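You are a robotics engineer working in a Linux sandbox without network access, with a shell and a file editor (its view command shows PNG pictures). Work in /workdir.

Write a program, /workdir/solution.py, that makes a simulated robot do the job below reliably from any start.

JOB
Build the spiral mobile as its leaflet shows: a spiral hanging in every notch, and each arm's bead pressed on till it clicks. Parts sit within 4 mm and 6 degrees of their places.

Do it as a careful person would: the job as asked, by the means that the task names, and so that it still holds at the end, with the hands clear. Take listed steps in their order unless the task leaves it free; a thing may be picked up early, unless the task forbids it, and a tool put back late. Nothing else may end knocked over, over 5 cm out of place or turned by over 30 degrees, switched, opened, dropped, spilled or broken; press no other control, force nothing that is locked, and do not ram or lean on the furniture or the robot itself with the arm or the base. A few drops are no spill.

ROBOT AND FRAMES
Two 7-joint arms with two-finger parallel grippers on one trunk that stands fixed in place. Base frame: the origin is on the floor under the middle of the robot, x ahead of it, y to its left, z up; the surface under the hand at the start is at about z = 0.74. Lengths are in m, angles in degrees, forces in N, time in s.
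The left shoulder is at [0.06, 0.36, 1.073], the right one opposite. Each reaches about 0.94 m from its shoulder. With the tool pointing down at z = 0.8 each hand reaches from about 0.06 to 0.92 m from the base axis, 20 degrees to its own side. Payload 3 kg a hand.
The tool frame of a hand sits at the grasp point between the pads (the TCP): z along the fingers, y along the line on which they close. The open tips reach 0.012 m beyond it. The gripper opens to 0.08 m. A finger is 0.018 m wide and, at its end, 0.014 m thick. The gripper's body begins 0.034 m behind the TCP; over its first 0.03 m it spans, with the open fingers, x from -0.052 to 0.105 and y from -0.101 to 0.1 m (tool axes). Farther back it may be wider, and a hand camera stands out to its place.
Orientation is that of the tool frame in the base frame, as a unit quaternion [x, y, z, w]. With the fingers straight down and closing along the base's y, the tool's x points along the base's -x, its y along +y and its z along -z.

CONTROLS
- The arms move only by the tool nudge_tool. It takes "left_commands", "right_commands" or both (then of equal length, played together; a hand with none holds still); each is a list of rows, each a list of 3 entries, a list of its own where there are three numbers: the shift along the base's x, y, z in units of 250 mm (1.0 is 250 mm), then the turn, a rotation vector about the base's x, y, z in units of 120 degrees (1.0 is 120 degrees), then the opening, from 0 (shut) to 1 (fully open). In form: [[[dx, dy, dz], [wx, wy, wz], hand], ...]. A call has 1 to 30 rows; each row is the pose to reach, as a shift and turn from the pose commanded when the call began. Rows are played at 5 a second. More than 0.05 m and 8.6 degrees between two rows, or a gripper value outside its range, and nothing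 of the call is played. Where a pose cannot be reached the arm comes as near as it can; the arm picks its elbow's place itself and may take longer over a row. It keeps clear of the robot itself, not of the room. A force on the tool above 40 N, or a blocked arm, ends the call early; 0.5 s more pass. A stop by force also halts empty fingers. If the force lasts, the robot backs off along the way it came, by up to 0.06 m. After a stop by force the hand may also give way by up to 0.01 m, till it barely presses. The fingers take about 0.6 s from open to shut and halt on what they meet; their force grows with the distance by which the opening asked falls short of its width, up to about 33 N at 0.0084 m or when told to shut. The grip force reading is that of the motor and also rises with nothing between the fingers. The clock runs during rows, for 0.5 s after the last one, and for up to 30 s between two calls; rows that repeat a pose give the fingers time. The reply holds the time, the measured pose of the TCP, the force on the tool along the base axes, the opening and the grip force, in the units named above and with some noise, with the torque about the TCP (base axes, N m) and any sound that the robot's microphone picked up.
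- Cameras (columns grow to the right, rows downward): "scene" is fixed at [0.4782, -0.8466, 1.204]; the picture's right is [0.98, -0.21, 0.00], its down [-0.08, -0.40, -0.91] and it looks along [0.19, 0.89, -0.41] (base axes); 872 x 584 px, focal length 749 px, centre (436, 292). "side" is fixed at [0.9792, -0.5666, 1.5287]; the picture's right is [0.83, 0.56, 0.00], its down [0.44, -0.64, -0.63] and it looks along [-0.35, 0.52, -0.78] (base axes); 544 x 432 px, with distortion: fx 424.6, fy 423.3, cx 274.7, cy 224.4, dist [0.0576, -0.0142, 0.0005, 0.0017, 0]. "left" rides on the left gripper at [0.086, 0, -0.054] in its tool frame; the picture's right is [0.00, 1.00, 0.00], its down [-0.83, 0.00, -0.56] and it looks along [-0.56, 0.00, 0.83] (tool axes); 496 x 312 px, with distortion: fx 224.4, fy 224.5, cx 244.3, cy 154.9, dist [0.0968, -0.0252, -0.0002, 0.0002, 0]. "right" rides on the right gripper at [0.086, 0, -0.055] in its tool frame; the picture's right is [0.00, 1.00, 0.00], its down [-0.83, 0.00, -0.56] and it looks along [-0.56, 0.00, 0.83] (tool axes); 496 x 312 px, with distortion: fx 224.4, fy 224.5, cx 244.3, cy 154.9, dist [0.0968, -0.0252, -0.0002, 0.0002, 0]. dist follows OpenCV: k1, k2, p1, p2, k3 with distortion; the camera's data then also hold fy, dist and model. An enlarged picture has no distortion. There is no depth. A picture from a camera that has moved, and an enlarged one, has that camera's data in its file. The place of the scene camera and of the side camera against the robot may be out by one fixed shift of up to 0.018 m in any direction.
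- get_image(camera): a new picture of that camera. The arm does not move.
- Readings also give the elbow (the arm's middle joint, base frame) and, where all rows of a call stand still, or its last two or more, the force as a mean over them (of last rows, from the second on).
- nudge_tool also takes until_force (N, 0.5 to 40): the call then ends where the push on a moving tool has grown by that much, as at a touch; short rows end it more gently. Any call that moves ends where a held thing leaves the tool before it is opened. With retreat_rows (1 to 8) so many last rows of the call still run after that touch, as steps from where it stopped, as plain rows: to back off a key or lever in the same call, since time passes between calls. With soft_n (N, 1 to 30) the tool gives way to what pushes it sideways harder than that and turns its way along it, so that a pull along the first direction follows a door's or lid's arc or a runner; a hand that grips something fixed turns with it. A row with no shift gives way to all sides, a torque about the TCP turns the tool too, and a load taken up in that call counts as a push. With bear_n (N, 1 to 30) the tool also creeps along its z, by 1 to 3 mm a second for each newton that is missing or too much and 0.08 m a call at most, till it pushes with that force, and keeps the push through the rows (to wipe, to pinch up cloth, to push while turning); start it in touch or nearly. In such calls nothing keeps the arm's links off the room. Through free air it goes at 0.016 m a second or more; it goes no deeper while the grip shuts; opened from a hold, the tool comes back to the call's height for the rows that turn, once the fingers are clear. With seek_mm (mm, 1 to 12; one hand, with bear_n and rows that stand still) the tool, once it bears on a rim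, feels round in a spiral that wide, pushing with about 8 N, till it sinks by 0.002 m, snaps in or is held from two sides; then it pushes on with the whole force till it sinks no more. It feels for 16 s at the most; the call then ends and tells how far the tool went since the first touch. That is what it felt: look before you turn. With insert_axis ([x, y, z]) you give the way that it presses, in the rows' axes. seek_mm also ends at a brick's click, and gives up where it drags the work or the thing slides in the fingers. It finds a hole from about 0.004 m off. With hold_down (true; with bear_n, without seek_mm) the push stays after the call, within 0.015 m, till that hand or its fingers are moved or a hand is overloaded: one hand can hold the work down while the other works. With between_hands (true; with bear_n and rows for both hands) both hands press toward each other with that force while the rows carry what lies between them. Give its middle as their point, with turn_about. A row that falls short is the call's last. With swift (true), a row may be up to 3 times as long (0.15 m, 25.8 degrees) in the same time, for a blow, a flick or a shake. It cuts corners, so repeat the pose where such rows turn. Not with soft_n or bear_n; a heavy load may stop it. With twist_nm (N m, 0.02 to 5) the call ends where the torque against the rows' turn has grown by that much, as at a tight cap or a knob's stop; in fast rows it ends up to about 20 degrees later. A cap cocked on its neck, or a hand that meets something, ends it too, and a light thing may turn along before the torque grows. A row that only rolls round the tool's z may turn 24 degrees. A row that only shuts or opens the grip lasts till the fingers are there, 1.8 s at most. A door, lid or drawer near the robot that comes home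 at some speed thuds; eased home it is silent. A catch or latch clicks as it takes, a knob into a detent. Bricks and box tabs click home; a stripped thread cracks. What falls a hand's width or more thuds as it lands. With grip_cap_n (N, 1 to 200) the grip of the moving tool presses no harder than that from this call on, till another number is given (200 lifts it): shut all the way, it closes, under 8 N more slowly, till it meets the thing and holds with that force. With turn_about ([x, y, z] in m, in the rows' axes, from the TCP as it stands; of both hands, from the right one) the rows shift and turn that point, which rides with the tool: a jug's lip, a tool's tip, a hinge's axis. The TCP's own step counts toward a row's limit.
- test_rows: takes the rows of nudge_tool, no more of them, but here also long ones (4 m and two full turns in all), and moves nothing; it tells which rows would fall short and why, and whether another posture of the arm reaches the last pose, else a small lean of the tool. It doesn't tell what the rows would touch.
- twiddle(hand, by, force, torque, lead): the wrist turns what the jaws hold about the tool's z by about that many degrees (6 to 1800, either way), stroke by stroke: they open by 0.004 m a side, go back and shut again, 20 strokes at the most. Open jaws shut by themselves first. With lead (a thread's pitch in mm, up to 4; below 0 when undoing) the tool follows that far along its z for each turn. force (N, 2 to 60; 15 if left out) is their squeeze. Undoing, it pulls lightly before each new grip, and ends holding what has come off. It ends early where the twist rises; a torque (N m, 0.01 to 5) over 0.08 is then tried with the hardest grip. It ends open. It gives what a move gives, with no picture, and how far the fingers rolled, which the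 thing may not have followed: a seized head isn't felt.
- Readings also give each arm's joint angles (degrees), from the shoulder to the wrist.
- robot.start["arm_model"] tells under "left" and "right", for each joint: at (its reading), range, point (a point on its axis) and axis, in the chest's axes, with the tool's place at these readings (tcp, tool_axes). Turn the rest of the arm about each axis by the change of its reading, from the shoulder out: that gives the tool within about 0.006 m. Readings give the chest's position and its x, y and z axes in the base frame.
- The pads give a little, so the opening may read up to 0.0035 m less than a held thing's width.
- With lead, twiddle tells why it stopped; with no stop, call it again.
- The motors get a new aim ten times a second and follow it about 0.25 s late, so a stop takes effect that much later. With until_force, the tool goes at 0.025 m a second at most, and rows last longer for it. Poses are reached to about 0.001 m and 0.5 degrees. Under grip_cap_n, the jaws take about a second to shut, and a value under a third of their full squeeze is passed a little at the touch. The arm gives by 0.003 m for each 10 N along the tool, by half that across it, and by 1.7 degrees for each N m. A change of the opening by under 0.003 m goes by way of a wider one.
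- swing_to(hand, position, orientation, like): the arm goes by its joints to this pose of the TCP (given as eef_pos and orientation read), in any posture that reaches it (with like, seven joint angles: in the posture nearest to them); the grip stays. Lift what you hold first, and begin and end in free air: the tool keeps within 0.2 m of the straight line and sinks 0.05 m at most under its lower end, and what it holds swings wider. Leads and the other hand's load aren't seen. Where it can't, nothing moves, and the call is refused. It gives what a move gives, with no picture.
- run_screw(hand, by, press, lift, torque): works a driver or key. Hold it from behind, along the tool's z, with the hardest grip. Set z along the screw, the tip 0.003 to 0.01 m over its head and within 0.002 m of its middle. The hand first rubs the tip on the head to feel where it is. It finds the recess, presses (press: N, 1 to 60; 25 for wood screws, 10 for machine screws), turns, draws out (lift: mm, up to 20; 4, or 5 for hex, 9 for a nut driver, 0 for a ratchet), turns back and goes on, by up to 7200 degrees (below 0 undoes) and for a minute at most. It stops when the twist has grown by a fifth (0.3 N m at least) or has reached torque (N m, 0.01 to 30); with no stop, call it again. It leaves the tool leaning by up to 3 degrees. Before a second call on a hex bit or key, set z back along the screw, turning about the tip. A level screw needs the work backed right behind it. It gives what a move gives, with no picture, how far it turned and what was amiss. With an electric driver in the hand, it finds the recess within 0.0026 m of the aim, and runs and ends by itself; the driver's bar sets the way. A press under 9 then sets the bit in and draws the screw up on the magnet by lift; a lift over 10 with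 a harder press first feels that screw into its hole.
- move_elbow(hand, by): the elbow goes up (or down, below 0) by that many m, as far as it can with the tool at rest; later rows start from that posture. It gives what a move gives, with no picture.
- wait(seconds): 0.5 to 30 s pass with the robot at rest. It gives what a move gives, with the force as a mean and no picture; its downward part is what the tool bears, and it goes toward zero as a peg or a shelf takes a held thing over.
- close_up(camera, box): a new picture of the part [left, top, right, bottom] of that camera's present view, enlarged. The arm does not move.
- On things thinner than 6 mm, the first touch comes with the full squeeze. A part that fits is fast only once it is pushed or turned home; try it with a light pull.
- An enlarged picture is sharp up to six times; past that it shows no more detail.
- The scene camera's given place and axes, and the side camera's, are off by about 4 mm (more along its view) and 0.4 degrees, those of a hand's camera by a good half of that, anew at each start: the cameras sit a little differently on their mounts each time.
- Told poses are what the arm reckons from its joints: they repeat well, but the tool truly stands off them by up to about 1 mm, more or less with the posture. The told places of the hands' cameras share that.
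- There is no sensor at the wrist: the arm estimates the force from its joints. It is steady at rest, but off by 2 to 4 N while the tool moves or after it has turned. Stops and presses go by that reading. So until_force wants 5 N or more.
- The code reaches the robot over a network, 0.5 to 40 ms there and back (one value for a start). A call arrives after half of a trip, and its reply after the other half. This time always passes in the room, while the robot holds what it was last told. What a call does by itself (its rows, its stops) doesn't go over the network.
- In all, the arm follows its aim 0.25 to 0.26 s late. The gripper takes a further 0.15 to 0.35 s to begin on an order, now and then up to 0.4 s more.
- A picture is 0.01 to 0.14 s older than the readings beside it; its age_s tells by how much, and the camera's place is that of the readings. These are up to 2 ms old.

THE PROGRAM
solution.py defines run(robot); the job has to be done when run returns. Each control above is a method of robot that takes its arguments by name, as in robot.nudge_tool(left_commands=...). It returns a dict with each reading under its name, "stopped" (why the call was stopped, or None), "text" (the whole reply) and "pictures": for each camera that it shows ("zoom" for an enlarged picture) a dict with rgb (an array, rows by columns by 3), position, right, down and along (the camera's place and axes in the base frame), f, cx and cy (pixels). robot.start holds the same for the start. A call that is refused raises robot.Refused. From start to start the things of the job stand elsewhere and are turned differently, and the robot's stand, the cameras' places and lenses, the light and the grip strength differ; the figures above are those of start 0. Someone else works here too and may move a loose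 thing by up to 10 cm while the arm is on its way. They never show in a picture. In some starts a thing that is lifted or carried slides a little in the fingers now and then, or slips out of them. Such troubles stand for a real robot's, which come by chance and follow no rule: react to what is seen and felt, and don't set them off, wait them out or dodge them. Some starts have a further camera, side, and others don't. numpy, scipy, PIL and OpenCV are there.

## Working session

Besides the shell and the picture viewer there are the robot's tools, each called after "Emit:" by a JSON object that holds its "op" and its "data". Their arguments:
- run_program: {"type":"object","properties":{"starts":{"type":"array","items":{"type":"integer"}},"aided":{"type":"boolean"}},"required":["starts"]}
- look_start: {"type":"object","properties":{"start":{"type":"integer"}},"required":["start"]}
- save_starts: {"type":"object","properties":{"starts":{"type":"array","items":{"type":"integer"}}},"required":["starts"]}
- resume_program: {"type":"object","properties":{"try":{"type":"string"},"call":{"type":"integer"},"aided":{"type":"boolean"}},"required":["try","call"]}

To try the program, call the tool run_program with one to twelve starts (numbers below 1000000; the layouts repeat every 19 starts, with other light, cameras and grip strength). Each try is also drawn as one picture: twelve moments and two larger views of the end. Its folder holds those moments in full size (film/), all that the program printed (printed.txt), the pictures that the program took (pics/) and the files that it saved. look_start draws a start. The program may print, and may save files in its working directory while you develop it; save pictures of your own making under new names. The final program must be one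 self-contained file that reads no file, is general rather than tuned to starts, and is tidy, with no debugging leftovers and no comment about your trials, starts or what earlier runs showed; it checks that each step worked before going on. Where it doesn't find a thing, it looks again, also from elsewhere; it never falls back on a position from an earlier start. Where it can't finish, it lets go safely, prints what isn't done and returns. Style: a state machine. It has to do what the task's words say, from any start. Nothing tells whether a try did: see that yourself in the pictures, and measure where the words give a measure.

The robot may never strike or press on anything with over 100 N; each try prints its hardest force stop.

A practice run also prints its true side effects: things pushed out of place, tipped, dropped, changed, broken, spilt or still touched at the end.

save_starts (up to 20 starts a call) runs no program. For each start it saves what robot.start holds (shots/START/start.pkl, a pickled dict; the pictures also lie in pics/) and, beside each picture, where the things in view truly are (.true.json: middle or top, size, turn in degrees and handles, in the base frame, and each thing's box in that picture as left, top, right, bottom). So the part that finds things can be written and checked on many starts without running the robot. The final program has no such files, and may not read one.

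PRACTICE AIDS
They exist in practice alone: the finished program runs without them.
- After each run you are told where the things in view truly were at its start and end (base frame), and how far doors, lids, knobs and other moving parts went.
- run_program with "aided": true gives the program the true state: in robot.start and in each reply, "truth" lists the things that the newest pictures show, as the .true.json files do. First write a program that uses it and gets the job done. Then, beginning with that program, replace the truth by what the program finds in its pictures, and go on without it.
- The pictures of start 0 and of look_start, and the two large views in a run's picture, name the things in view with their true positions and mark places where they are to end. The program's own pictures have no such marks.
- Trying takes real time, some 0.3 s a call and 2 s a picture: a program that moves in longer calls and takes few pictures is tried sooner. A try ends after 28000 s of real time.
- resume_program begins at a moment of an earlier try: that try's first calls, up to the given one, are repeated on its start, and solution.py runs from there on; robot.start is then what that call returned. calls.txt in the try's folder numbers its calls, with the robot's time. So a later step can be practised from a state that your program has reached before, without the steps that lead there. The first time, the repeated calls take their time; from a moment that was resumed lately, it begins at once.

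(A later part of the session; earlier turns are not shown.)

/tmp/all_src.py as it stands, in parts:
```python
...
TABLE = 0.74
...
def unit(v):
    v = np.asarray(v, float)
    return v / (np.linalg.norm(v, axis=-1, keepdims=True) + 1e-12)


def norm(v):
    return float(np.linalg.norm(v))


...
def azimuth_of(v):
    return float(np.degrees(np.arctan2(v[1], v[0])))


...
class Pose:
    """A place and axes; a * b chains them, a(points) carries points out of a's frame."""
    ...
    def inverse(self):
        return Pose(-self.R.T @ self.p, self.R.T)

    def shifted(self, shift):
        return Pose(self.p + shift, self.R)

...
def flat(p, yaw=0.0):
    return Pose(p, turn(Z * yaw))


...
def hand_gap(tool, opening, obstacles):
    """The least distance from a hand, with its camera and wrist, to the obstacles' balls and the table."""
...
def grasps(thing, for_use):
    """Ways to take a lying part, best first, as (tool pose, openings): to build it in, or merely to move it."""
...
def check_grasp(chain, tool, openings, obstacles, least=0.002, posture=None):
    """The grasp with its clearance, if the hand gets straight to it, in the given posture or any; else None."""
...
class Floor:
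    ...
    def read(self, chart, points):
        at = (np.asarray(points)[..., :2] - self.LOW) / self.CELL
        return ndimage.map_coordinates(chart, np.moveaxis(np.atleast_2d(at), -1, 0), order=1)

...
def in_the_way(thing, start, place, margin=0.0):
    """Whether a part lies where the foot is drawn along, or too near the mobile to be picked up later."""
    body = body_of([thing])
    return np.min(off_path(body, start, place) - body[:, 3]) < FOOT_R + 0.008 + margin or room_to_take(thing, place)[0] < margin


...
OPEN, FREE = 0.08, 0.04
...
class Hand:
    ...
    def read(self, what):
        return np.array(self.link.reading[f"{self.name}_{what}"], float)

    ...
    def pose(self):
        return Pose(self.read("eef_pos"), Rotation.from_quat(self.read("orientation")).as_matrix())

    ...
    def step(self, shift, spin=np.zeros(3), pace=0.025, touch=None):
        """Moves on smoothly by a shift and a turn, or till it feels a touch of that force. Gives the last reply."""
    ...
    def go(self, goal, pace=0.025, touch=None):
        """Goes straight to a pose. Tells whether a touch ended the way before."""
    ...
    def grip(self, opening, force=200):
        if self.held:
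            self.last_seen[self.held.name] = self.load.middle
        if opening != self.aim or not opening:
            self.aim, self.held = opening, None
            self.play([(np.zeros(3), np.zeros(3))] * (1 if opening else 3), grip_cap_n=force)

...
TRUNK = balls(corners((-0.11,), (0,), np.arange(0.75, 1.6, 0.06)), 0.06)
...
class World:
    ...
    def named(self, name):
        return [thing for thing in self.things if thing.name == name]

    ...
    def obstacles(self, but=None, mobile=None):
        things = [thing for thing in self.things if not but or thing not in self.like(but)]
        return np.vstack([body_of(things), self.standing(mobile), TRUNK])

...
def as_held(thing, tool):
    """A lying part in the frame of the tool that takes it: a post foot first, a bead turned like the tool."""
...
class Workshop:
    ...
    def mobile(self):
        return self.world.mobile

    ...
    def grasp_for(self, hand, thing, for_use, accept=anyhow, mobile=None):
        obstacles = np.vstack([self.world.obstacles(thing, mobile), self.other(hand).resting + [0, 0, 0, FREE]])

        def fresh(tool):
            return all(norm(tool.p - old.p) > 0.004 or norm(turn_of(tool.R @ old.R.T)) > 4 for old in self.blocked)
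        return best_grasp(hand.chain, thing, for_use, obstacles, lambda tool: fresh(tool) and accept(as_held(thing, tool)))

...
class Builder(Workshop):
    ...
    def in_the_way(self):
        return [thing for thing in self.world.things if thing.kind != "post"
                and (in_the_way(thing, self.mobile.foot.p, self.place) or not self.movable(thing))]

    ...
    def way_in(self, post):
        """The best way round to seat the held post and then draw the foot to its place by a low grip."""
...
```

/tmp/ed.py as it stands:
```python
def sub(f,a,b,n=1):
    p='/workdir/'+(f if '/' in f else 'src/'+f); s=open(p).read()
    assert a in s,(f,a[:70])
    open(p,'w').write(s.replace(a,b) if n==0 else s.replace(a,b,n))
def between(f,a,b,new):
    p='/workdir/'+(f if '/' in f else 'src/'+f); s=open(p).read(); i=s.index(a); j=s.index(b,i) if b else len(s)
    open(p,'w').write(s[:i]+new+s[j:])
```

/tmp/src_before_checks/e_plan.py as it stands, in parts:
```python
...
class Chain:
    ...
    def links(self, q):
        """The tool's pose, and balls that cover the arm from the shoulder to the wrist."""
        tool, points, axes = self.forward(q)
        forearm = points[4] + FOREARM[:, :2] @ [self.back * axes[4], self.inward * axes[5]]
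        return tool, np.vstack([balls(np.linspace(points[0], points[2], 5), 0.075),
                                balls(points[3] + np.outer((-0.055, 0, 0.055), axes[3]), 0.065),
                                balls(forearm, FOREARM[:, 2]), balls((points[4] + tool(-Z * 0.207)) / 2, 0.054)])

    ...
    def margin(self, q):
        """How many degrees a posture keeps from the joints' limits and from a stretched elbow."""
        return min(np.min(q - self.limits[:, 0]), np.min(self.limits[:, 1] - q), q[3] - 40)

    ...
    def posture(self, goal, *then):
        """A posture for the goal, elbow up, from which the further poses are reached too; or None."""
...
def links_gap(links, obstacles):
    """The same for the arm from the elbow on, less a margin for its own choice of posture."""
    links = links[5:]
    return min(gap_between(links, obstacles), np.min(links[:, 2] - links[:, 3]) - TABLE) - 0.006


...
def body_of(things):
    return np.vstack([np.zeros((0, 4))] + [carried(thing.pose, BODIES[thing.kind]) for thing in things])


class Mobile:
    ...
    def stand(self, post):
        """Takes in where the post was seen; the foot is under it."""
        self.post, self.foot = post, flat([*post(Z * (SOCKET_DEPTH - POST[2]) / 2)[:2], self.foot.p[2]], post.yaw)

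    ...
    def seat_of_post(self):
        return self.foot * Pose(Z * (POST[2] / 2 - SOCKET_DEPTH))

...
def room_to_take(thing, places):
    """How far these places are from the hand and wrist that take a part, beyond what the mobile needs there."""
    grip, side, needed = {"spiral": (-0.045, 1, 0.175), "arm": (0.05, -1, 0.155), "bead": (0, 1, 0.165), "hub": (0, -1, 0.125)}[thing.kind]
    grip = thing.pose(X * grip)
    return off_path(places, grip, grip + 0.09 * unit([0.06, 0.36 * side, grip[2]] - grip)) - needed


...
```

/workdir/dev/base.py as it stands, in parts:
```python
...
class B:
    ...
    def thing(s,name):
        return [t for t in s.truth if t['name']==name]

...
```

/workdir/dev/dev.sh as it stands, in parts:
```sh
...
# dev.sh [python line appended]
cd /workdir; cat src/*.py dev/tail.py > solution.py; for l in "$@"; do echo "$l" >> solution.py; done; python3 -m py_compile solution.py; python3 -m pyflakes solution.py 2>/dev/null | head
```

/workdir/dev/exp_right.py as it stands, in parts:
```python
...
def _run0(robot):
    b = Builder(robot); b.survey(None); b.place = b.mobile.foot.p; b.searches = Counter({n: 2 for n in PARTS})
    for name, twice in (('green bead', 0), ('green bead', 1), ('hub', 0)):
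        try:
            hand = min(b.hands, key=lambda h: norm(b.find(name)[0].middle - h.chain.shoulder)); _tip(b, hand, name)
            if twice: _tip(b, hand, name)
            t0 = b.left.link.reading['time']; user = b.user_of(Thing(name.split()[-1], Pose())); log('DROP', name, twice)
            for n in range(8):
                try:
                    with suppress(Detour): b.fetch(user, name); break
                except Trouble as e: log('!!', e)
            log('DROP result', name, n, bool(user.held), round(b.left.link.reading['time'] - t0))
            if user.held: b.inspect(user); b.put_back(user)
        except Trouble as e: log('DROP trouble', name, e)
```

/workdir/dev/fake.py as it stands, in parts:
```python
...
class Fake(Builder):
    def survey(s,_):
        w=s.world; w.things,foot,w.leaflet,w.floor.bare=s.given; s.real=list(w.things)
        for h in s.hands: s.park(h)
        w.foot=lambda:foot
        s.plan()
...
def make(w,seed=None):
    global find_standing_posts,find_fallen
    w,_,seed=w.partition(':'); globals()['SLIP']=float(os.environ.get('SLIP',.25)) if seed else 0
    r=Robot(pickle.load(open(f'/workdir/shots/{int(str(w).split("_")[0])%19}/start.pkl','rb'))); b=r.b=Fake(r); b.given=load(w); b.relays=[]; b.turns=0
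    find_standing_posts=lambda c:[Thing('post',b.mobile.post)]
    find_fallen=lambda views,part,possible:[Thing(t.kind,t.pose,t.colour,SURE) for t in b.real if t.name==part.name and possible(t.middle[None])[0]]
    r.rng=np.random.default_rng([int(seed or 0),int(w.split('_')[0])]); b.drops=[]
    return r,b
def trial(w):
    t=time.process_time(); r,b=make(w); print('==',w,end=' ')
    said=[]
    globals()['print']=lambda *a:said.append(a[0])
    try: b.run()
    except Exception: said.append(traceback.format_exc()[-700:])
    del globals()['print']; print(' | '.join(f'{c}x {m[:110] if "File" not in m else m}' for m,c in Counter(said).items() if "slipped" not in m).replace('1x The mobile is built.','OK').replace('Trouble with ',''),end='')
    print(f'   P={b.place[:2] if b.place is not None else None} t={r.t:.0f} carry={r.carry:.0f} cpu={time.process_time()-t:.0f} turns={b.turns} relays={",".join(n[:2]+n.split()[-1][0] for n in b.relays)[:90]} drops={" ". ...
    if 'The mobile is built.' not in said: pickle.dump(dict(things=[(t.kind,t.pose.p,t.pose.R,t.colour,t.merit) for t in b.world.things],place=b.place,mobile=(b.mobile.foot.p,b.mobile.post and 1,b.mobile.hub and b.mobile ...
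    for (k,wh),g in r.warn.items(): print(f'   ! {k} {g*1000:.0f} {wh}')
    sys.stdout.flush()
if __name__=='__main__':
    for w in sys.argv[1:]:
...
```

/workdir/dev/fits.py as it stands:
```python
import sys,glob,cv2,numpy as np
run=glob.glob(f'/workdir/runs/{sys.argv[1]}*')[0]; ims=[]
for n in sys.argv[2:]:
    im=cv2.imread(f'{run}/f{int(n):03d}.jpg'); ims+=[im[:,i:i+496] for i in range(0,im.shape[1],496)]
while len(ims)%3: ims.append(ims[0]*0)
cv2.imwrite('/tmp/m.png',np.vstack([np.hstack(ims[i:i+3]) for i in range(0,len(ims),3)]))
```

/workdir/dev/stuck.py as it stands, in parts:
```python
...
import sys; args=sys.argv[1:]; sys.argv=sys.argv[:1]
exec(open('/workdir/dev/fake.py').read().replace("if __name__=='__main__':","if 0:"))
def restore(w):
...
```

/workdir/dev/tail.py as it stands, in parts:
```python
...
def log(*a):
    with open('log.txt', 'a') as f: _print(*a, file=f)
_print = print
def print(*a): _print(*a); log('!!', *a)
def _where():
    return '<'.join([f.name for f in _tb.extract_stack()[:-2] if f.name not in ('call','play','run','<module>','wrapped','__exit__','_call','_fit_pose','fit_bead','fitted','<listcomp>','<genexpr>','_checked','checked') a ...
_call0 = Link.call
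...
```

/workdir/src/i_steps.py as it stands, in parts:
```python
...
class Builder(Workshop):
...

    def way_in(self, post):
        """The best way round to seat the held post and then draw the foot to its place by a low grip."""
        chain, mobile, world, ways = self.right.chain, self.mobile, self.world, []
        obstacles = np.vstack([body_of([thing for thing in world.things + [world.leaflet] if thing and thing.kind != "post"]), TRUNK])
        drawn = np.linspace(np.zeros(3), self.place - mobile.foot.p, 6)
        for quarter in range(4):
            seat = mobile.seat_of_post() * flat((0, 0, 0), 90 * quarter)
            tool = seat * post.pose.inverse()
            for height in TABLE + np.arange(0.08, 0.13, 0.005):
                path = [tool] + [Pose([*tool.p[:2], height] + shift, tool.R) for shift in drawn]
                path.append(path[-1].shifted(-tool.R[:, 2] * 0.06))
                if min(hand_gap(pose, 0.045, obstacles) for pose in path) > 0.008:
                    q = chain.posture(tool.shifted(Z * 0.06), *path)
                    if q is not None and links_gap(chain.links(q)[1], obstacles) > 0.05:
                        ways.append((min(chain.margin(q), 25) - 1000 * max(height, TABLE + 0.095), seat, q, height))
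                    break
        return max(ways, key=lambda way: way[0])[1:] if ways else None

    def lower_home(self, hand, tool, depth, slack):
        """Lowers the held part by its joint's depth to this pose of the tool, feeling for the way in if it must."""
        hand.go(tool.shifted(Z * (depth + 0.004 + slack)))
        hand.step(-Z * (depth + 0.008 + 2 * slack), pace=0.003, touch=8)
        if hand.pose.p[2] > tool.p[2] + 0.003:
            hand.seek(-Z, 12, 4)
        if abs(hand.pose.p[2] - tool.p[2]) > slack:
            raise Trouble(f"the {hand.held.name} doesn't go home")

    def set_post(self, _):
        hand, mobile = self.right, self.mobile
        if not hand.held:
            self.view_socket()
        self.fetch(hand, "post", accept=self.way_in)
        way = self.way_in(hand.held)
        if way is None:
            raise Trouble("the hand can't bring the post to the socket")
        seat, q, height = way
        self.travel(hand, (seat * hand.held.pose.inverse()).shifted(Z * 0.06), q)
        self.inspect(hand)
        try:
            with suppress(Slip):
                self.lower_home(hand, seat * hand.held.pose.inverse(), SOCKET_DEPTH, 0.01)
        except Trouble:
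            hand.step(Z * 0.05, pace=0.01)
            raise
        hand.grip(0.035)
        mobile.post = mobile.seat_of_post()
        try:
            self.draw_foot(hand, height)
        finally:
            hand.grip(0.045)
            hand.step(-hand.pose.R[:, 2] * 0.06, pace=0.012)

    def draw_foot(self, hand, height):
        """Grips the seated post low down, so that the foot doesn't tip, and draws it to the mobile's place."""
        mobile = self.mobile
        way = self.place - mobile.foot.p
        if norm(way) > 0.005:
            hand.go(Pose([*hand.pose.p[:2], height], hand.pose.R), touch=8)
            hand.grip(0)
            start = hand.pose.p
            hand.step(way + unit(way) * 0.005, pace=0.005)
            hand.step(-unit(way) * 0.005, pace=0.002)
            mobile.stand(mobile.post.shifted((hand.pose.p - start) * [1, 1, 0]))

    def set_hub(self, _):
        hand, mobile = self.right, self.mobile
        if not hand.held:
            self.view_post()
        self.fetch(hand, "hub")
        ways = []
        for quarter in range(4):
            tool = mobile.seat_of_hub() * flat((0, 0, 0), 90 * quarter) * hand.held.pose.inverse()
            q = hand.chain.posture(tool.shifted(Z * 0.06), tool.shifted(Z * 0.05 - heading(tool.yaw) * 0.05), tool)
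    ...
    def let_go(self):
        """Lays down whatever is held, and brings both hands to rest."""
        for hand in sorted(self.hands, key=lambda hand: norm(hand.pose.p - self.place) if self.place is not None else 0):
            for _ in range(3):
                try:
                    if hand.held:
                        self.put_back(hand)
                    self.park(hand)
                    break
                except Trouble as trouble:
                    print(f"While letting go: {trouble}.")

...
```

```bash
cd /workdir; cat > /tmp/t.py <<'E'
import sys; sys.argv=sys.argv[:1]
exec(open('/workdir/dev/fake.py').read().replace("if __name__=='__main__':","if 0:"))
for w,foot,yaw,moved in (('57',[0.821,-0.0314,0.77],5.8,['yellow bead']),('59',[0.7733,0.0383,0.77],23.6,['green bead','blue bead'])):
    r,b=make(w); b.survey(None); print(w,b.place,b.mobile.foot.yaw)
    b.world.things=[t for t in b.world.things if t.name not in moved]
    b.mobile.foot=flat(foot,yaw); t=b.world.named('post')[0]; print(t.middle,azimuth_of(t.pose.R[:,2]))
    O=np.vstack([b.world.obstacles(t), b.left.resting + [0, 0, 0, FREE]])
    for tool,ops in grasps(t,True)[:24]:
        g=check_grasp(b.right.chain,tool,ops,O,0.002); print('  ',tool.p.round(3),tool.R[:,2].round(2),round(max(hand_gap(tool,o,O) for o in ops),4),g and round(g.gap,4),g and bool(b.way_in(as_held(t,tool))))
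E
python3 /tmp/t.py 2>&1 | cut -c1-150 | awk 'NR<15 || (NR>26 && NR<41)'; grep "   post\|   arm\| hub\|bead" runs/037_start5[79]/log.txt | grep -v "==" | cut -d: -f2 | head -24
```

```text
57 [ 0.74 -0.1   0.77] 1.1796571443959527
[ 0.7634 -0.2     0.749 ] 160.51945818896635
   [ 0.763 -0.2    0.756] [ 0.54 -0.19 -0.82] 0.0061 0.0061 False
   [ 0.763 -0.2    0.756] [ 0.44 -0.16 -0.88] 0.0108 0.0108 False
   [ 0.749 -0.195  0.756] [ 0.54 -0.19 -0.82] 0.0125 0.0125 False
   [ 0.778 -0.205  0.756] [ 0.54 -0.19 -0.82] 0.006 0.006 False
   [ 0.763 -0.2    0.756] [-0.54  0.19 -0.82] 0.006 None None
   [ 0.763 -0.2    0.755] [ 0.32 -0.11 -0.94] 0.0151 0.0151 False
   [ 0.749 -0.195  0.756] [ 0.44 -0.16 -0.88] 0.0147 0.0147 False
   [ 0.778 -0.205  0.756] [ 0.44 -0.16 -0.88] 0.0105 0.0105 False
   [ 0.763 -0.2    0.756] [-0.44  0.16 -0.88] 0.0107 None None
   [ 0.735 -0.19   0.756] [ 0.54 -0.19 -0.82] 0.0211 0.0211 False
   [ 0.778 -0.205  0.756] [-0.54  0.19 -0.82] 0.0061 None None
   [ 0.749 -0.195  0.756] [-0.54  0.19 -0.82] 0.0061 None None
59 [ 0.72 -0.04  0.77] 41.99605082878041
[ 0.7799 -0.1158  0.749 ] 163.3691219252889
   [ 0.78  -0.116  0.756] [ 0.55 -0.16 -0.82] 0.0008 None None
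   [ 0.78  -0.116  0.756] [ 0.45 -0.13 -0.88] 0.005 0.005 False
   [ 0.766 -0.112  0.756] [ 0.55 -0.16 -0.82] 0.0008 None None
   [ 0.794 -0.12   0.756] [ 0.55 -0.16 -0.82] 0.0011 None None
   [ 0.78  -0.116  0.756] [-0.55  0.16 -0.82] 0.0063 None None
   [ 0.78  -0.116  0.755] [ 0.33 -0.1  -0.94] 0.0098 0.0098 False
   [ 0.766 -0.112  0.756] [ 0.45 -0.13 -0.88] 0.0057 0.0057 False
   [ 0.794 -0.12   0.756] [ 0.45 -0.13 -0.88] 0.0055 0.0055 False
   [ 0.78  -0.116  0.756] [-0.45  0.13 -0.88] 0.0106 None None
   [ 0.751 -0.107  0.756] [ 0.55 -0.16 -0.82] 0.0004 None None
   [ 0.794 -0.12   0.756] [-0.55  0.16 -0.82] 0.006 None None
   [ 0.766 -0.112  0.756] [-0.55  0.16 -0.82] 0.006 None None
      arm [ 0.75   -0.2803  0.76  ] 4 0.81
      arm [ 0.7545 -0.3524  0.76  ] 4 0.78
      arm [ 0.7523 -0.3163  0.76  ] 4 0.81
      arm [ 0.7568 -0.3885  0.76  ] 4 0.78
      post [ 0.7634 -0.2     0.749 ] 0 0.68
      yellow bead [ 0.8817 -0.2344  0.747 ] 0 0.55
      purple bead [ 0.6151 -0.318   0.747 ] 0 0.62
      hub [ 0.6006 -0.1462  0.762 ] 63 0.77
      green bead [0.609  0.0013 0.747 ] 0 0.77
      blue bead [ 0.6082 -0.233   0.747 ] 0 0.7
    grip, side, needed = {"spiral"
      arm [ 0.8294 -0.2104  0.76  ] -19 0.59
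      arm [ 0.7937 -0.3136  0.76  ] -19 0.74
      yellow bead [ 0.6544 -0.2802  0.747 ] 0 0.85
      arm [ 0.804  -0.2801  0.76  ] -19 0.6
      arm [ 0.8157 -0.2459  0.76  ] -19 0.6
      post [ 0.7799 -0.1158  0.749 ] 0 0.64
      hub [ 0.644  -0.2176  0.762 ] 10 0.72
      green bead [ 0.5819 -0.111   0.747 ] 0 0.79
      blue bead [ 0.5761 -0.0014  0.747 ] 0 0.7
      purple bead [0.5648 0.061  0.747 ] 0 0.79
    grip, side, needed = {"spiral"
```

```bash
cd /workdir; cat > /tmp/t.py <<'E'
import sys; sys.argv=sys.argv[:1]
exec(open('/workdir/dev/fake.py').read().replace("if __name__=='__main__':","if 0:"))
for w,foot,yaw,moved in (('57',[0.821,-0.0314,0.77],5.8,['yellow bead']),('59',[0.7733,0.0383,0.77],23.6,['green bead','blue bead'])):
    r,b=make(w); b.survey(None); print(w,b.place,b.mobile.foot.yaw)
    b.world.things=[t for t in b.world.things if t.name not in moved]
    b.mobile.foot=flat(foot,yaw); t=b.world.named('post')[0]
    for tool0,ops in grasps(t,True)[:2]:
        post=as_held(t,tool0); self=b
        chain, mobile, world, ways = self.right.chain, self.mobile, self.world, []
        obstacles = np.vstack([body_of([thing for thing in world.things + [world.leaflet] if thing and thing.kind != "post"]), TRUNK])
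        drawn = np.linspace(np.zeros(3), self.place - mobile.foot.p, 6)
        for quarter in range(4):
            seat = mobile.seat_of_post() * flat((0, 0, 0), 90 * quarter)
            tool = seat * post.pose.inverse(); out=[]
            for height in TABLE + np.arange(0.08, 0.13, 0.015):
                path = [tool] + [Pose([*tool.p[:2], height] + shift, tool.R) for shift in drawn]
                path.append(path[-1].shifted(-tool.R[:, 2] * 0.06))
                q = chain.posture(tool.shifted(Z * 0.06), *path)
                out.append((round(min(hand_gap(pose, 0.045, obstacles) for pose in path),3), q is not None and round(links_gap(chain.links(q)[1], obstacles),3)))
            q1=chain.posture(tool.shifted(Z*.06),tool)
            print('  az',round(azimuth_of(tool.R[:,2])),tool.p.round(3),out,q1 is not None and q1.round(),[chain.posture(p) is not None for p in path])
print(b.right.chain.limits if hasattr(b.right.chain,'limits') else '')
E
python3 /tmp/t.py 2>&1 | sed 's/np.float64//g' | cut -c1-230; sed -n '/^class Chain/,/^def hand_gap/p' src/e_plan.py | head -100
```

```text
57 [ 0.74 -0.1   0.77] 1.1796571443959527
  az -174 [ 0.828 -0.031  0.835] [(-0.049, False), (-0.047, False), (-0.047, False), (-0.047, False)] False [False, False, False, False, False, False, False, False]
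  az -84 [ 0.82  -0.025  0.835] [((-0.0), False), ((0.015), False), ((0.015), False), ((0.015), False)] False [False, False, False, False, False, False, False, False]
  az 6 [ 0.814 -0.032  0.835] [((-0.002), False), ((0.002), False), ((0.014), False), ((0.029), False)] [ 52.  60. -39.  88. -12. -10.  51.] [True, True, True, True, True, True, True, True]
  az 96 [ 0.822 -0.038  0.835] [((0.025), False), ((0.032), False), ((0.032), False), ((0.032), False)] False [False, False, True, True, True, True, True, True]
  az -174 [ 0.828 -0.031  0.835] [(-0.057, False), (-0.055, False), (-0.055, False), (-0.055, False)] False [False, False, False, False, False, False, False, False]
  az -84 [ 0.82  -0.025  0.835] [((-0.005), False), ((0.004), False), ((0.004), False), ((0.004), False)] False [False, False, False, False, False, False, False, False]
  az 6 [ 0.814 -0.032  0.835] [((0.002), False), ((0.004), False), ((0.007), False), ((0.018), False)] [ 55.  71. -38.  60. 130. -11. -83.] [True, True, True, True, True, True, False, False]
  az 96 [ 0.822 -0.038  0.835] [((0.014), False), ((0.028), False), ((0.028), False), ((0.028), False)] False [False, False, True, True, True, True, True, True]
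59 [ 0.72 -0.04  0.77] 41.99605082878041
  az -156 [0.78  0.041 0.835] [(-0.006, False), (0.001, False), (0.001, False), (0.001, False)] False [False, False, False, False, False, False, False, False]
  az -66 [0.771 0.045 0.835] [((0.015), False), ((0.024), False), ((0.024), False), ((0.024), False)] False [False, False, False, False, False, True, True, True]
  az 24 [0.767 0.036 0.835] [((0.028), 0.213), ((0.043), 0.213), ((0.043), 0.213), ((0.043), 0.213)] [  48.   57.  -17.   69.  125.   -5. -105.] [True, True, True, True, True, True, True, True]
  az 114 [0.776 0.032 0.835] [((0.028), False), ((0.039), False), ((0.043), False), ((0.043), False)] False [False, False, False, True, True, True, True, True]
  az -156 [0.78  0.041 0.835] [(-0.035, False), (-0.027, False), (-0.027, False), (-0.027, False)] False [False, False, False, False, False, False, False, False]
  az -66 [0.771 0.045 0.835] [((0.014), False), ((0.019), False), ((0.019), False), ((0.019), False)] False [False, False, False, False, False, True, False, False]
  az 24 [0.767 0.036 0.835] [((0.014), False), ((0.029), False), ((0.029), False), ((0.029), False)] [  -7.   61.   45.   82. -142.   23.  108.] [True, True, True, True, True, True, True, True]
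  az 114 [0.776 0.032 0.835] [((0.014), False), ((0.029), False), ((0.029), False), ((0.029), False)] False [False, False, False, False, True, True, True, True]
[[-164.  164.]
 [ -99.   99.]
 [-164.  164.]
 [   6.  174.]
 [-164.  164.]
 [ -33.  179.]
 [-209.  119.]]
class Chain:
    """The joints of one arm, from the robot's own model."""

    def __init__(self, model, chest):
        self.at, self.limits = np.array(model["at"]), np.array(model["range"])
        self.points, self.axes = chest(model["point"]), unit(model["axis"]) @ chest.R.T
        self.tool = chest * Pose(model["tcp"], np.array(model["tool_axes"]).T)
        self.shoulder = self.points[0]
        self.back = np.sign(self.axes[4] @ (self.points[3] - self.points[4]))
        self.inward = -np.sign(self.shoulder[1] * self.axes[1, 1])

    def forward(self, q):
        """The tool's pose, and a point and the axis of each joint."""
        R, p, points, axes = np.eye(3), np.zeros(3), np.empty((7, 3)), np.empty((7, 3))
        for k in range(7):
            points[k], axes[k] = R @ self.points[k] + p, R @ self.axes[k]
            R = R @ turn(self.axes[k] * (q[k] - self.at[k]))
            p = points[k] - R @ self.points[k]
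        return Pose(p, R) * self.tool, points, axes

    def links(self, q):
        """The tool's pose, and balls that cover the arm from the shoulder to the wrist."""
        tool, points, axes = self.forward(q)
        forearm = points[4] + FOREARM[:, :2] @ [self.back * axes[4], self.inward * axes[5]]
        return tool, np.vstack([balls(np.linspace(points[0], points[2], 5), 0.075),
                                balls(points[3] + np.outer((-0.055, 0, 0.055), axes[3]), 0.065),
                                balls(forearm, FOREARM[:, 2]), balls((points[4] + tool(-Z * 0.207)) / 2, 0.054)])

    def body(self, q, opening):
        """Balls that cover the arm and its hand."""
        tool, links = self.links(q)
        fingers = balls(corners((0,), np.array([-1, 1]) * (opening / 2 + 0.01), (0, -0.02)), 0.017)
        return np.vstack([links, carried(tool, np.vstack([WRIST, PALM, fingers]))])

    def margin(self, q):
        """How many degrees a posture keeps from the joints' limits and from a stretched elbow."""
        return min(np.min(q - self.limits[:, 0]), np.min(self.limits[:, 1] - q), q[3] - 40)

    def solve(self, goal, q, settle=0):
        """The posture near q that reaches the goal, or None. Settling steps ease it away from the limits."""
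        middle, half = self.limits.mean(1), np.ptp(self.limits, axis=1) / 2
        for k in range(settle + 25):
            tool, points, axes = self.forward(q)
            error = np.r_[goal.p - tool.p, 0.3 * np.radians(turn_of(goal.R @ tool.R.T))]
            if k >= settle and norm(error) < 3e-4:
                return q if self.margin(q) > 6 else None
            J = np.vstack([np.cross(axes, tool.p - points).T, 0.3 * axes.T])
            inverse = J.T @ np.linalg.inv(J @ J.T + 2e-4 * np.eye(6))
            ease = -(k < settle) * (0.3 * ((q - middle) / half) ** 7 + 0.003 * np.eye(7)[2] * q[2])
            step = inverse @ error + ease - inverse @ (J @ ease)
            q = np.clip(q + np.degrees(step) * min(1, 0.35 / (np.abs(step).max() + 1e-9)), *self.limits.T)
        return None

    def swung(self, q):
        """This posture, and then those for the same tool pose with the elbow ever further out."""
        goal = self.forward(q)[0]
        for _ in range(6):
            yield q
            tool, points, axes = self.forward(q)
            free = np.linalg.svd(np.vstack([np.cross(axes, tool.p - points).T, axes.T]))[2][-1]
            out = np.cross(Z, goal.p - self.shoulder) * self.shoulder[1]
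            q = self.solve(goal, q + 15 * free * np.sign((self.forward(q + free)[1][3] - points[3]) @ out))
            if q is None:
                return

    def posture(self, goal, *then):
        """A posture for the goal, elbow up, from which the further poses are reached too; or None."""
        flange = goal(-Z * 0.207) - self.shoulder
        if norm(flange) > 0.8:
            return None
        best, best_merit = None, -1e9
        for twist, bend in ((0, 55), (-100, 70), (100, 70)):
            q = np.array([azimuth_of(flange) * self.axes[0, 2], 20, 0, 110, twist, bend, 0.0])
            tool, _, axes = self.forward(q)
            q[6] = np.clip(wrap(turn_of(goal.R @ tool.R.T) @ axes[6] + 45) - 45, *(self.limits[6] + [10, -10]))
            path = [self.solve(goal, q, 14)]
            for pose in then:
                path.append(None if path[-1] is None else self.solve(pose, path[-1]))
            if path[-1] is not None:
                merit = min(min(self.margin(q), 30, np.hypot(q[5], 0.3 * q[4])) for q in path) - abs(path[0][2]) / 10
                if merit > best_merit:
                    best, best_merit = path[0], merit
            if best_merit > 12 or (twist == 0 and goal.R[2, 2] < -0.95):
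                break
        return best


def block(xs, ys, zs, pitch=0.0):
    low, high = np.sort([xs, ys, zs], axis=1).T
    return (low + high) / 2, (high - low) / 2, turn(Y * pitch)


HAND_BLOCKS = [block((-0.023, 0.023), (-0.101, 0.101), (-0.050, -0.034)),
               block((-0.031, 0.031), (-0.103, 0.103), (-0.105, -0.050)),
               block((-0.053, 0.0), (-0.04, 0.04), (-0.104, -0.062)),
               block((0.083, 0.103), (-0.013, 0.013), (-0.078, -0.050), -45),
               block((0.027, 0.088), (-0.007, 0.007), (-0.0925, -0.0805), -26)]


FINGER = np.array([[0.0, 0.0145, -0.008, 0.012], [0.007, 0.0175, -0.013, -0.008], [0.007, 0.0205, -0.02, -0.013],
```

```bash
cd /workdir; mv dev/worlds/57.pkl dev/worlds/0_57.pkl; mv dev/worlds/59.pkl dev/worlds/2_59.pkl; cat > dev/tpost.py <<'E'
import sys; args=sys.argv[1:]; sys.argv=sys.argv[:1]
exec(open('/workdir/dev/fake.py').read().replace("if __name__=='__main__':","if 0:"))
for w in args:
    r,b=make(w); b.survey(None); gone=[t for t in b.world.things if t.kind!='post' and in_the_way(t,b.mobile.foot.p,b.place)]
    b.world.things=[t for t in b.world.things if t not in gone]; t=b.world.named('post')[0]; out=''; t0=time.time()
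    for yaw in range(0,90,15):
        b.mobile.foot=flat(b.mobile.foot.p,yaw)
        g=b.grasp_for(b.right,t,True,b.way_in)
        ideal=as_held(t,grasps(t,True)[0][0]); ideal=[as_held(t,x[0]) for x in grasps(t,True) if abs(x[0].R[2,2]+.819)<.01][0]
        out+='G' if g else 'r' if b.way_in(ideal) else '-'
    print(w,b.mobile.foot.p[:2].round(2),b.place[:2],out,round(time.time()-t0),flush=True)
E
export OMP_NUM_THREADS=1; (python3 dev/tpost.py 0 1 2 3 4 5 6 7 8 9 > /tmp/a.txt 2>&1 & python3 dev/tpost.py 10 11 12 13 14 15 16 17 18 > /tmp/b.txt 2>&1; wait); cat /tmp/a.txt /tmp/b.txt
```

```text
0 [ 0.82 -0.03] [ 0.74 -0.1 ] GGGGGG 1
1 [ 0.75 -0.06] [ 0.69 -0.13] GGGGGG 3
2 [0.77 0.04] [ 0.72 -0.04] GrrGGG 4
3 [0.63 0.02] [ 0.67 -0.05] GGGGGG 2
4 [0.69 0.06] [0.67 0.  ] GGGGGG 1
5 [0.69 0.07] [ 0.65 -0.02] GGGGGG 1
6 [0.6  0.14] [0.64 0.07] GGGGGG 3
7 [0.73 0.04] [ 0.61 -0.01] GG-GGG 3
8 [0.77 0.09] [0.65 0.04] G--GGG 5
9 [ 0.67 -0.  ] [ 0.65 -0.07] GGGGGG 1
10 [ 0.79 -0.05] [ 0.73 -0.06] G-GGGG 2
11 [0.7  0.07] [ 0.67 -0.01] GGGGGG 1
12 [0.63 0.06] [0.7 0. ] GGGGGG 3
13 [0.79 0.07] [0.7 0. ] G--GGG 4
14 [0.58 0.03] [0.62 0.02] GGGGGG 2
15 [0.69 0.09] [0.67 0.03] GGGGGG 1
16 [ 0.82 -0.01] [ 0.72 -0.04] G-GGGG 2
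17 [ 0.61 -0.04] [ 0.61 -0.06] GGGGGG 2
18 [0.77 0.1 ] [0.68 0.03] G--GGG 6
```

```bash
cd /workdir; python3 - <<'E'
exec(open('dev/ed.py').read())
sub('src/e_plan.py','''    grip, side, needed = {"spiral": (-0.045, 1, 0.175), "arm": (0.05, -1, 0.155), "bead": (0, 1, 0.165), "hub": (0, -1, 0.125)}[thing.kind]
''','''    grip, side, needed = {"spiral": (-0.045, 1, 0.175), "arm": (0.05, -1, 0.155), "bead": (0, 1, 0.165),
                          "hub": (0, -1, 0.125), "post": (0, -1, 0)}[thing.kind]
''')
between('src/i_steps.py','    def way_in(self, post):','    def lower_home(','''    def drawn(self, tool, spin, share=1.0):
        """Where a tool that grips the post is once the foot has gone that share of the way to its place, turning by spin."""
        foot = self.mobile.foot.p
        return flat(foot + (self.place - foot) * share, spin * share) * tool.shifted(-foot)

    def way_in(self, post):
        """The best way round to seat the held post and then draw the foot to its place by a low grip."""
        chain, mobile, world, ways = self.right.chain, self.mobile, self.world, []
        obstacles = np.vstack([body_of([thing for thing in world.things + [world.leaflet] if thing and thing.kind != "post"]), TRUNK])
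        for quarter in range(4):
            seat = mobile.seat_of_post() * flat((0, 0, 0), 90 * quarter)
            tool = seat * post.pose.inverse()
            if hand_gap(tool, 0.045, obstacles) < 0.008 or chain.posture(tool.shifted(Z * 0.06), tool) is None:
                continue
            for spin in (0, 30, -30, 60, -60):
                paths = ([tool] + [self.drawn(Pose([*tool.p[:2], height], tool.R), spin, share) for share in np.linspace(0, 1, 6)]
                         for height in TABLE + np.arange(0.08, 0.13, 0.005))
                paths = (path + [path[-1].shifted(-path[-1].R[:, 2] * 0.06)] for path in paths)
                path = next((path for path in paths if all(hand_gap(pose, 0.045, obstacles) > 0.008 for pose in path)), None)
                q = path and chain.posture(tool.shifted(Z * 0.06), *path)
                if q is not None and links_gap(chain.links(q)[1], obstacles) > 0.05:
                    height = path[1].p[2]
                    ways.append((min(chain.margin(q), 25) - 1000 * max(height, TABLE + 0.095) - abs(spin) / 4, seat, q, height, spin))
                    break
        return max(ways, key=lambda way: way[0])[1:] if ways else None

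''')
sub('src/i_steps.py','seat, q, height = way','seat, q, height, spin = way')
sub('src/i_steps.py','self.draw_foot(hand, height)','self.draw_foot(hand, height, spin)')
between('src/i_steps.py','    def draw_foot(self, hand, height):','    def set_hub(','''    def draw_foot(self, hand, height, spin):
        """Grips the seated post low down, so that the foot doesn't tip, and draws it to the mobile's place."""
        way = self.place - self.mobile.foot.p
        if norm(way) > 0.005:
            hand.go(Pose([*hand.pose.p[:2], height], hand.pose.R), touch=8)
            hand.grip(0)
            start = hand.pose
            try:
                hand.step(self.drawn(start, spin).p - start.p + unit(way) * 0.005, Z * spin, pace=0.005)
                hand.step(-unit(way) * 0.005, pace=0.002)
            finally:
                post = hand.pose * start.inverse() * self.mobile.post
                self.mobile.stand(flat([*post.p[:2], self.mobile.post.p[2]], post.yaw))

''')
E
grep -n "def stand" -A6 src/e_plan.py; export OMP_NUM_THREADS=1; (python3 dev/tpost.py 0_57 2_59 7 8 1 > /tmp/a.txt 2>&1 & python3 dev/tpost.py 10 13 16 18 > /tmp/b.txt 2>&1; wait); cat /tmp/a.txt /tmp/b.txt
```

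```text
193:    def stand(self, post):
194-        """Takes in where the post was seen; the foot is under it."""
195-        self.post, self.foot = post, flat([*post(Z * (SOCKET_DEPTH - POST[2]) / 2)[:2], self.foot.p[2]], post.yaw)
196-
197-    def settle(self, hub):
198-        """Takes in where the hub was seen; the post leans to it."""
199-        self.hub = hub
0_57 [ 0.82 -0.03] [ 0.74 -0.1 ] GGGGGG 1
2_59 [0.77 0.03] [ 0.72 -0.04] GGrGGG 2
7 [0.73 0.04] [ 0.61 -0.01] GGGGGG 1
8 [0.77 0.09] [0.65 0.04] GGGGGG 1
1 [ 0.75 -0.06] [ 0.69 -0.13] GGGGGG 4
10 [ 0.79 -0.05] [ 0.73 -0.06] GGGGGG 1
13 [0.79 0.07] [0.7 0. ] GGGGGG 3
16 [ 0.82 -0.01] [ 0.72 -0.04] GGGGGG 1
18 [0.77 0.1 ] [0.68 0.03] GGGGGG 2
```

```bash
cd /workdir; python3 - <<'E'
exec(open('dev/ed.py').read())
sub('src/i_steps.py','''            except Trouble as trouble:
                print(f"Trouble with {state.value}''','''            except Exception as trouble:
                print(f"Trouble with {state.value}''')
sub('src/i_steps.py','''                except Trouble as trouble:
                    print(f"While letting go''','''                except Exception as trouble:
                    print(f"While letting go''')
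sub('dev/tail.py',"def print(*a): _print(*a); log('!!', *a)","""def print(*a):
    _print(*a); log('!!', *a)
    if _sys.exc_info()[1] is not None and not isinstance(_sys.exc_info()[1], Trouble): log(_tb.format_exc())""")
sub('dev/fake.py',"lambda *a:said.append(a[0])","lambda *a:said.append(a[0] if sys.exc_info()[1] is None or isinstance(sys.exc_info()[1],Trouble) else traceback.format_exc()[-500:])")
E
L=runs/037_start58/log.txt; a=$(grep -n "== set_hub" $L | head -1 | cut -d: -f1); b=$(grep -n "== fit_arm" $L | sed -n 2p | cut -d: -f1); sed -n "${a},${b}p" $L | grep -v "swing_to<swing\|glide<" | sed 's/ q=\[[^]]*\]//' | cut -c1-230 | head -90
```

```text
== set_hub [None] real=91
[55] t=93 nudge r grip<view_post<set_hub p=[0.6569, -0.1801, 0.8548] F=[-1.7, 0.6, -0.7] o=0.0799  
[56] t=95 nudge r step<travel<travel<look_down_on p=[0.6573, -0.1799, 0.955] F=[0.6, 0.4, -1.4] o=0.0799  
== take ['right', 'hub', True] real=96
   fit 4 close_in<take<fetch<set_hub sup=0.85 p=[ 0.616  -0.3533  0.762 ] yaw=-1.3 d=[-0.4  0.3  0. ] r=[ 0.  0. -0.] 
[64] t=106 nudge r grip<take<fetch<set_hub p=[0.6164, -0.3536, 0.8813] F=[0.3, -2.0, -1.4] o=0.0799  
[65] t=107 nudge r step<go<take<fetch p=[0.6157, -0.3533, 0.8312] F=[-0.2, 1.2, 2.5] o=0.0799  
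[66] t=110 nudge r step<go<take<fetch p=[0.6157, -0.3536, 0.7707] F=[1.4, -0.6, -0.4] o=0.0799  
[67] t=112 nudge r grip<take<fetch<set_hub p=[0.6158, -0.3535, 0.7706] F=[1.4, -0.9, -1.1] o=0.0558  
[68] t=113 nudge r step<go<leaving<take p=[0.6163, -0.3536, 0.8215] F=[0.3, -0.2, -2.7] o=0.0558  
[69] t=116 nudge r step<travel<travel<set_hub p=[0.6162, -0.3536, 1.0209] F=[1.1, -1.5, -3.6] o=0.0558  
[73] t=123 nudge r step<go<travel<travel p=[0.6906, -0.1274, 0.9945] F=[2.3, -1.4, -0.6] o=0.0558  
[74] t=124 nudge r step<go<set_hub p=[0.7401, -0.1049, 0.9852] F=[-0.3, -0.6, -3.3] o=0.0558  
[76] t=125 nudge r step<go<set_hub p=[0.6883, -0.0733, 0.9844] F=[1.6, -0.4, 0.6] o=0.0558  
   fit 5 set_hub sup=0.60 p=[ 0.6902 -0.1287  0.8348] yaw=52.4 d=[-1.7 -0.8 -0.2] r=[-0.4  0.4 -5.9] 
[78] t=126 nudge r step<go<set_hub p=[0.6907, -0.1275, 0.9848] F=[0.2, -0.5, -2.1] o=0.0558  
   fit 6 inspect<set_hub sup=0.97 p=[ 0.6912 -0.1266  0.9753] yaw=58.3 d=[-0.6 -0.   0.8] r=[ 0.  -0.2 -0.1] 
[80] t=127 nudge r step<go<lower_home<set_hub p=[0.6897, -0.129, 0.9633] F=[2.2, -1.5, -0.3] o=0.0558  
[81] t=128 nudge r step<go<lower_home<set_hub p=[0.6894, -0.129, 0.9625] F=[0.2, -2.7, 0.3] o=0.0558  
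[82] t=130 nudge r step<lower_home<set_hub p=[0.6906, -0.1286, 0.953] F=[0.4, 3.7, -0.6] o=0.0558 stopped in row 7 (right hand): the force on the tool changed by as much as was asked; the  
[83] t=148 nudge r seek<lower_home<set_hub p=[0.691, -0.1291, 0.9521] F=[0.6, 1.1, 5.3] o=0.0558  ['the right tool went since the first touch: [0.0009, -0.0002, -0.0005]']
[84] t=149 nudge r step<go<leaving<set_hub p=[0.6899, -0.13, 1.0108] F=[1.6, 4.1, -2.9] o=0.0558  
[85] t=150 nudge r step<go<leaving<set_hub p=[0.6904, -0.1292, 1.0155] F=[0.3, 4.2, -3.3] o=0.0558  
   trouble in set_hub the hub doesn't go home
!! Trouble with the hub on the post: the hub doesn't go home.
== set_hub [None] real=166
[87] t=152 nudge r step<go<travel<travel p=[0.6897, -0.1292, 0.9941] F=[-0.3, 1.0, -0.7] o=0.0558  
[88] t=153 nudge r step<go<set_hub p=[0.7411, -0.1118, 0.9855] F=[1.0, -1.9, -0.1] o=0.0558  
[90] t=155 nudge r step<go<set_hub p=[0.6935, -0.0747, 0.9851] F=[1.1, -1.4, 0.7] o=0.0558  
   fit 7 set_hub sup=0.67 p=[ 0.6903 -0.1292  0.8345] yaw=51.4 d=[-0.3 -0.4 -0.3] r=[ 0.1  0.  -0.9] 
[92] t=156 nudge r step<go<set_hub p=[0.6896, -0.1287, 0.986] F=[1.0, 1.4, -0.7] o=0.0558  
   fit 8 inspect<set_hub sup=0.94 p=[ 0.6901 -0.1281  0.9765] yaw=52.1 d=[ 0.1  0.  -0. ] r=[-0.1  0.1  0. ] 
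[94] t=157 nudge r step<go<lower_home<set_hub p=[0.6895, -0.1291, 0.963] F=[0.4, -0.5, 0.3] o=0.0558  
[95] t=159 nudge r step<lower_home<set_hub p=[0.6905, -0.1297, 0.9528] F=[-0.4, -0.4, -0.9] o=0.0558 stopped in row 7 (right hand): the force on the tool changed by as much as was asked; the  
[96] t=178 nudge r seek<lower_home<set_hub p=[0.6902, -0.1283, 0.9345] F=[-1.5, -0.5, -0.6] o=0.0558 stopped in row 5 (right hand): it sank and bears again, or is held from two sides; the com ['the right tool went since the first 
[97] t=179 nudge r grip<set_hub p=[0.6902, -0.1283, 0.9344] F=[-0.8, -0.1, -1.4] o=0.0719  
[98] t=181 nudge r step<go<leaving<set_hub p=[0.6905, -0.129, 1.0149] F=[2.6, -0.8, -2.3] o=0.0719  
   fit 9 fit_hub<view_hub<set_hub sup=0.99 p=[ 0.6907 -0.129   0.9253] yaw=-126.8 d=[ 0.1  0.3 -0.1] r=[-0.1 -0.4  1.8] 
== fit_arm [0] real=211
== turn_to [-90] real=211
[100] t=182 nudge r grip<grip_hub<turn_to<fetch p=[0.6906, -0.1291, 1.0148] F=[2.6, 0.7, -2.2] o=0.0799  
   fit 10 fit_hub<view_hub<grip_hub<turn_to sup=0.99 p=[ 0.6903 -0.1289  0.9251] yaw=-126.8 d=[ 0.1 -0.4 -0.2] r=[-0.2 -0.1 -0. ] 
[103] t=184 nudge r grip<grip_hub<turn_to<fetch p=[0.6908, -0.1291, 1.0314] F=[-1.3, -0.1, -2.0] o=0.07  
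[104] t=186 nudge r step<go<grip_hub<turn_to p=[0.6908, -0.1284, 0.9762] F=[-0.1, -1.4, -1.0] o=0.07  
[105] t=187 nudge r step<go<grip_hub<turn_to p=[0.6907, -0.1289, 0.9509] F=[1.2, 1.2, -0.3] o=0.07  
[106] t=188 nudge r grip<grip_hub<turn_to<fetch p=[0.6908, -0.1288, 0.9511] F=[0.4, 2.6, -0.6] o=0.0554  
[107] t=191 nudge r step<turn_to<fetch<fit_arm p=[0.691, -0.1289, 0.9512] F=[-1.6, -0.4, 0.4] o=0.0554  
[108] t=192 nudge r step<turn_to<fetch<fit_arm p=[0.6904, -0.1284, 0.9512] F=[-1.3, 0.7, -0.9] o=0.0554  
[109] t=193 nudge r grip<release_hub<turn_to<fetch p=[0.6905, -0.1285, 0.9511] F=[-1.9, 0.1, -0.6] o=0.0683  
[110] t=195 nudge r step<release_hub<turn_to<fetch p=[0.6905, -0.129, 1.0312] F=[-2.0, 1.5, -0.7] o=0.0683  
[111] t=196 nudge r grip<release_hub<turn_to<fetch p=[0.6905, -0.129, 1.0312] F=[-2.5, 1.3, -0.2] o=0.0799  
   fit 11 fit_hub<view_hub<turn_to<fetch sup=0.95 p=[ 0.6907 -0.129   0.9257] yaw=-89.3 d=[-0.5  0.6 -0.3] r=[ 0.  -0.4 -0. ] 
== take ['right', 'arm', True] real=224
[115] t=203 nudge r step<go<travel<travel p=[0.7523, -0.3045, 0.8723] F=[-1.6, 1.2, -0.8] o=0.0799  
   fit 12 close_in<take<fetch<fit_arm sup=0.95 p=[ 0.7042 -0.291   0.76  ] yaw=-14.4 d=[0.1 0.1 0. ] r=[0. 0. 0.] 
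[118] t=206 nudge r grip<take<fetch<fit_arm p=[0.7522, -0.3045, 0.8725] F=[-1.7, 1.1, -1.8] o=0.0178  
[119] t=206 nudge r step<go<take<fetch p=[0.7537, -0.3034, 0.8229] F=[-2.3, 1.5, -0.9] o=0.0178  
[120] t=209 nudge r step<go<take<fetch p=[0.7532, -0.3034, 0.7628] F=[0.6, 1.0, 2.1] o=0.0178  
[121] t=211 nudge r grip<take<fetch<fit_arm p=[0.7531, -0.3034, 0.7623] F=[1.4, -0.3, 2.0] o=0.0069  
[122] t=212 nudge r step<go<leaving<take p=[0.7528, -0.3036, 0.8122] F=[-0.1, 1.0, -1.0] o=0.0069  
[123] t=216 nudge r step<travel<travel<fit_arm p=[0.7526, -0.3037, 1.0119] F=[2.1, 0.1, -0.6] o=0.0069  
[128] t=224 nudge r step<go<fit_arm p=[0.6468, -0.2299, 1.0073] F=[-3.0, -1.6, 1.9] o=0.0069  
[130] t=226 nudge r step<go<fit_arm p=[0.7367, -0.2291, 1.007] F=[-2.7, -1.0, -0.1] o=0.0069  
   fit 13 fit_hub<fit_arm sup=0.64 p=[ 0.6906 -0.1295  0.9246] yaw=-88.9 d=[ 0.6 -0.2 -1.1] r=[-0.6 -0.4  0.4] 
[132] t=227 nudge r step<go<fit_arm p=[0.6912, -0.2292, 1.0069] F=[-3.7, -0.7, 2.3] o=0.0069  
[133] t=228 nudge r step<go<fit_arm p=[0.6914, -0.2292, 1.0071] F=[-3.6, -1.8, 2.3] o=0.0069  
   fit 14 inspect<fit_arm sup=0.65 p=[ 0.6921 -0.28    1.0055] yaw=90.8 d=[ 0.  -0.  -0.7] r=[ 0.   0.5 -0.1] 
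   fit 15 inspect<fit_arm sup=0.64 p=[ 0.6921 -0.2799  1.0055] yaw=90.8 d=[ 0.  -0.  -0.7] r=[-0.2  0.5 -0.1] 
[135] t=229 nudge r step<go<insert_arm<fit_arm p=[0.693, -0.2362, 0.9468] F=[-3.0, -0.4, 0.6] o=0.0069  
[136] t=230 nudge r step<go<insert_arm<fit_arm p=[0.693, -0.2317, 0.9364] F=[-2.2, -2.2, 0.4] o=0.0069  
   fit 16 fit_hub<watch_hub<insert_arm<fit_arm sup=0.81 p=[ 0.69   -0.1271  0.9244] yaw=-89.0 d=[-2.4 -0.6 -0.1] r=[ 0.8  0.3 -0.1] 
[140] t=235 nudge r step<go<insert_arm<fit_arm p=[0.6924, -0.2219, 0.9367] F=[-0.5, -0.5, -2.0] o=0.0069  
   fit 17 fit_hub<watch_hub<pushed<insert_arm sup=0.81 p=[ 0.6901 -0.1263  0.9244] yaw=-89.1 d=[-3.2 -0.4 -0.1] r=[ 0.7  0.2 -0.2] 
   fit 18 fit_hub<watch_hub<pushed<insert_arm sup=0.79 p=[ 0.6901 -0.1263  0.9244] yaw=-89.0 d=[-3.2 -0.4 -0.1] r=[ 0.7  0.2 -0.1] 
[143] t=237 nudge r step<go<insert_arm<fit_arm p=[0.6924, -0.2089, 0.9363] F=[1.7, 2.6, 1.1] o=0.0069  
   fit 19 fit_hub<watch_hub<pushed<insert_arm sup=0.79 p=[ 0.69   -0.1268  0.9244] yaw=-89.0 d=[-2.8 -0.5 -0.1] r=[ 0.7  0.4 -0.1] 
[145] t=238 nudge r grip<fit_arm p=[0.6924, -0.2089, 0.9362] F=[1.7, 2.5, 1.2] o=0.0238  
[146] t=240 nudge r step<fit_arm p=[0.6926, -0.2082, 1.006] F=[0.6, 2.6, 1.1] o=0.0238  
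== seat_arm [0] real=267
[147] t=241 nudge r step<go<seat_arm<fit_arm p=[0.6528, -0.2087, 1.0058] F=[0.4, 1.8, 1.8] o=0.0238  
   fit 20 fit_hub<view_hub<seat_arm<fit_arm sup=0.86 p=[ 0.6907 -0.1289  0.9244] yaw=-89.5 d=[-0.6  0.1 -0.1] r=[ 0.4  0.4 -0.6] 
   fit 21 view_arm<seat_arm<fit_arm sup=0.99 p=[ 0.6937 -0.2583  0.9278] yaw=91.2 d=[ 1.5 -1.9 -0.5] r=[ 0.  -0.3  0.7] 
== fit_arm [3] real=269
```

```bash
cd /workdir; grep -h "fit_hub<fit_arm\|fit .* set_hub sup" runs/037_start{58,61}/log.txt runs/03[34]_start2[24]/log.txt runs/027*/log.txt | awk '{print $3,$4}' | sort | awk '{a[$1]=a[$1]" "substr($2,5)} END{for(k in a) print k,a[k]}'; L=runs/037_start58/log.txt; grep -n -B6 "hub isn't where" $L | sed 's/ q=\[[^]]*\]//' | cut -c1-170 | head -8; grep -h "seek<" runs/0{2[5-9],3}*/log.txt | cut -d' ' -f5 | sort | uniq -c; n=$(grep -B3 "trouble in fit_arm the hub isn't" $L | grep "fit " | awk '{print $2}'); python3 dev/fits.py 037_start58 5 13 $n
```

```text
fit_hub<fit_arm  0.50 0.55 0.57 0.57 0.60 0.60 0.61 0.61 0.64 0.64 0.71 0.73 0.81 0.84 0.88 0.88 0.90 0.90 0.91 0.91 0.91 0.92 0.92 0.93 0.94 0.96
fit_hub<fit_arm<_run0  0.54 0.56 0.86 0.87 0.93 0.93 0.95 0.98
set_hub  0.53 0.57 0.60 0.66 0.67 0.71 0.80
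191-[176] t=286 swing r swing_to<glide<cross_to<travel p=[0.7152, -0.278, 1.0092] F=[-4.3, -1.2, 0.8] o=0.0069  
192-[177] t=288 nudge r glide<cross_to<travel<travel p=[0.6908, -0.2292, 1.0075] F=[-4.8, -0.7, 0.3] o=0.0069  
193-[178] t=289 swing r swing_to<glide<cross_to<travel p=[0.6909, -0.2296, 1.0063] F=[-3.8, -2.4, -1.5] o=0.0069  
194-[179] t=290 nudge r step<go<fit_arm p=[0.6456, -0.2298, 1.0065] F=[-4.6, -1.7, -0.8] o=0.0069  
195-[181] t=291 nudge r step<go<fit_arm p=[0.7365, -0.2291, 1.0061] F=[-4.8, -2.5, 2.1] o=0.0069  
196-   fit 25 fit_hub<fit_arm sup=0.50 p=[ 0.6895 -0.1284  0.9244] yaw=0.7 d=[-0.4  0.5 -1.3] r=[0.3 0.5 0.1] 
197:   trouble in fit_arm the hub isn't where it was seen
198:!! Trouble with the arms in the hub: the hub isn't where it was seen.
      6 seek<lower_home<set_hub
      4 seek<lower_home<set_post
```

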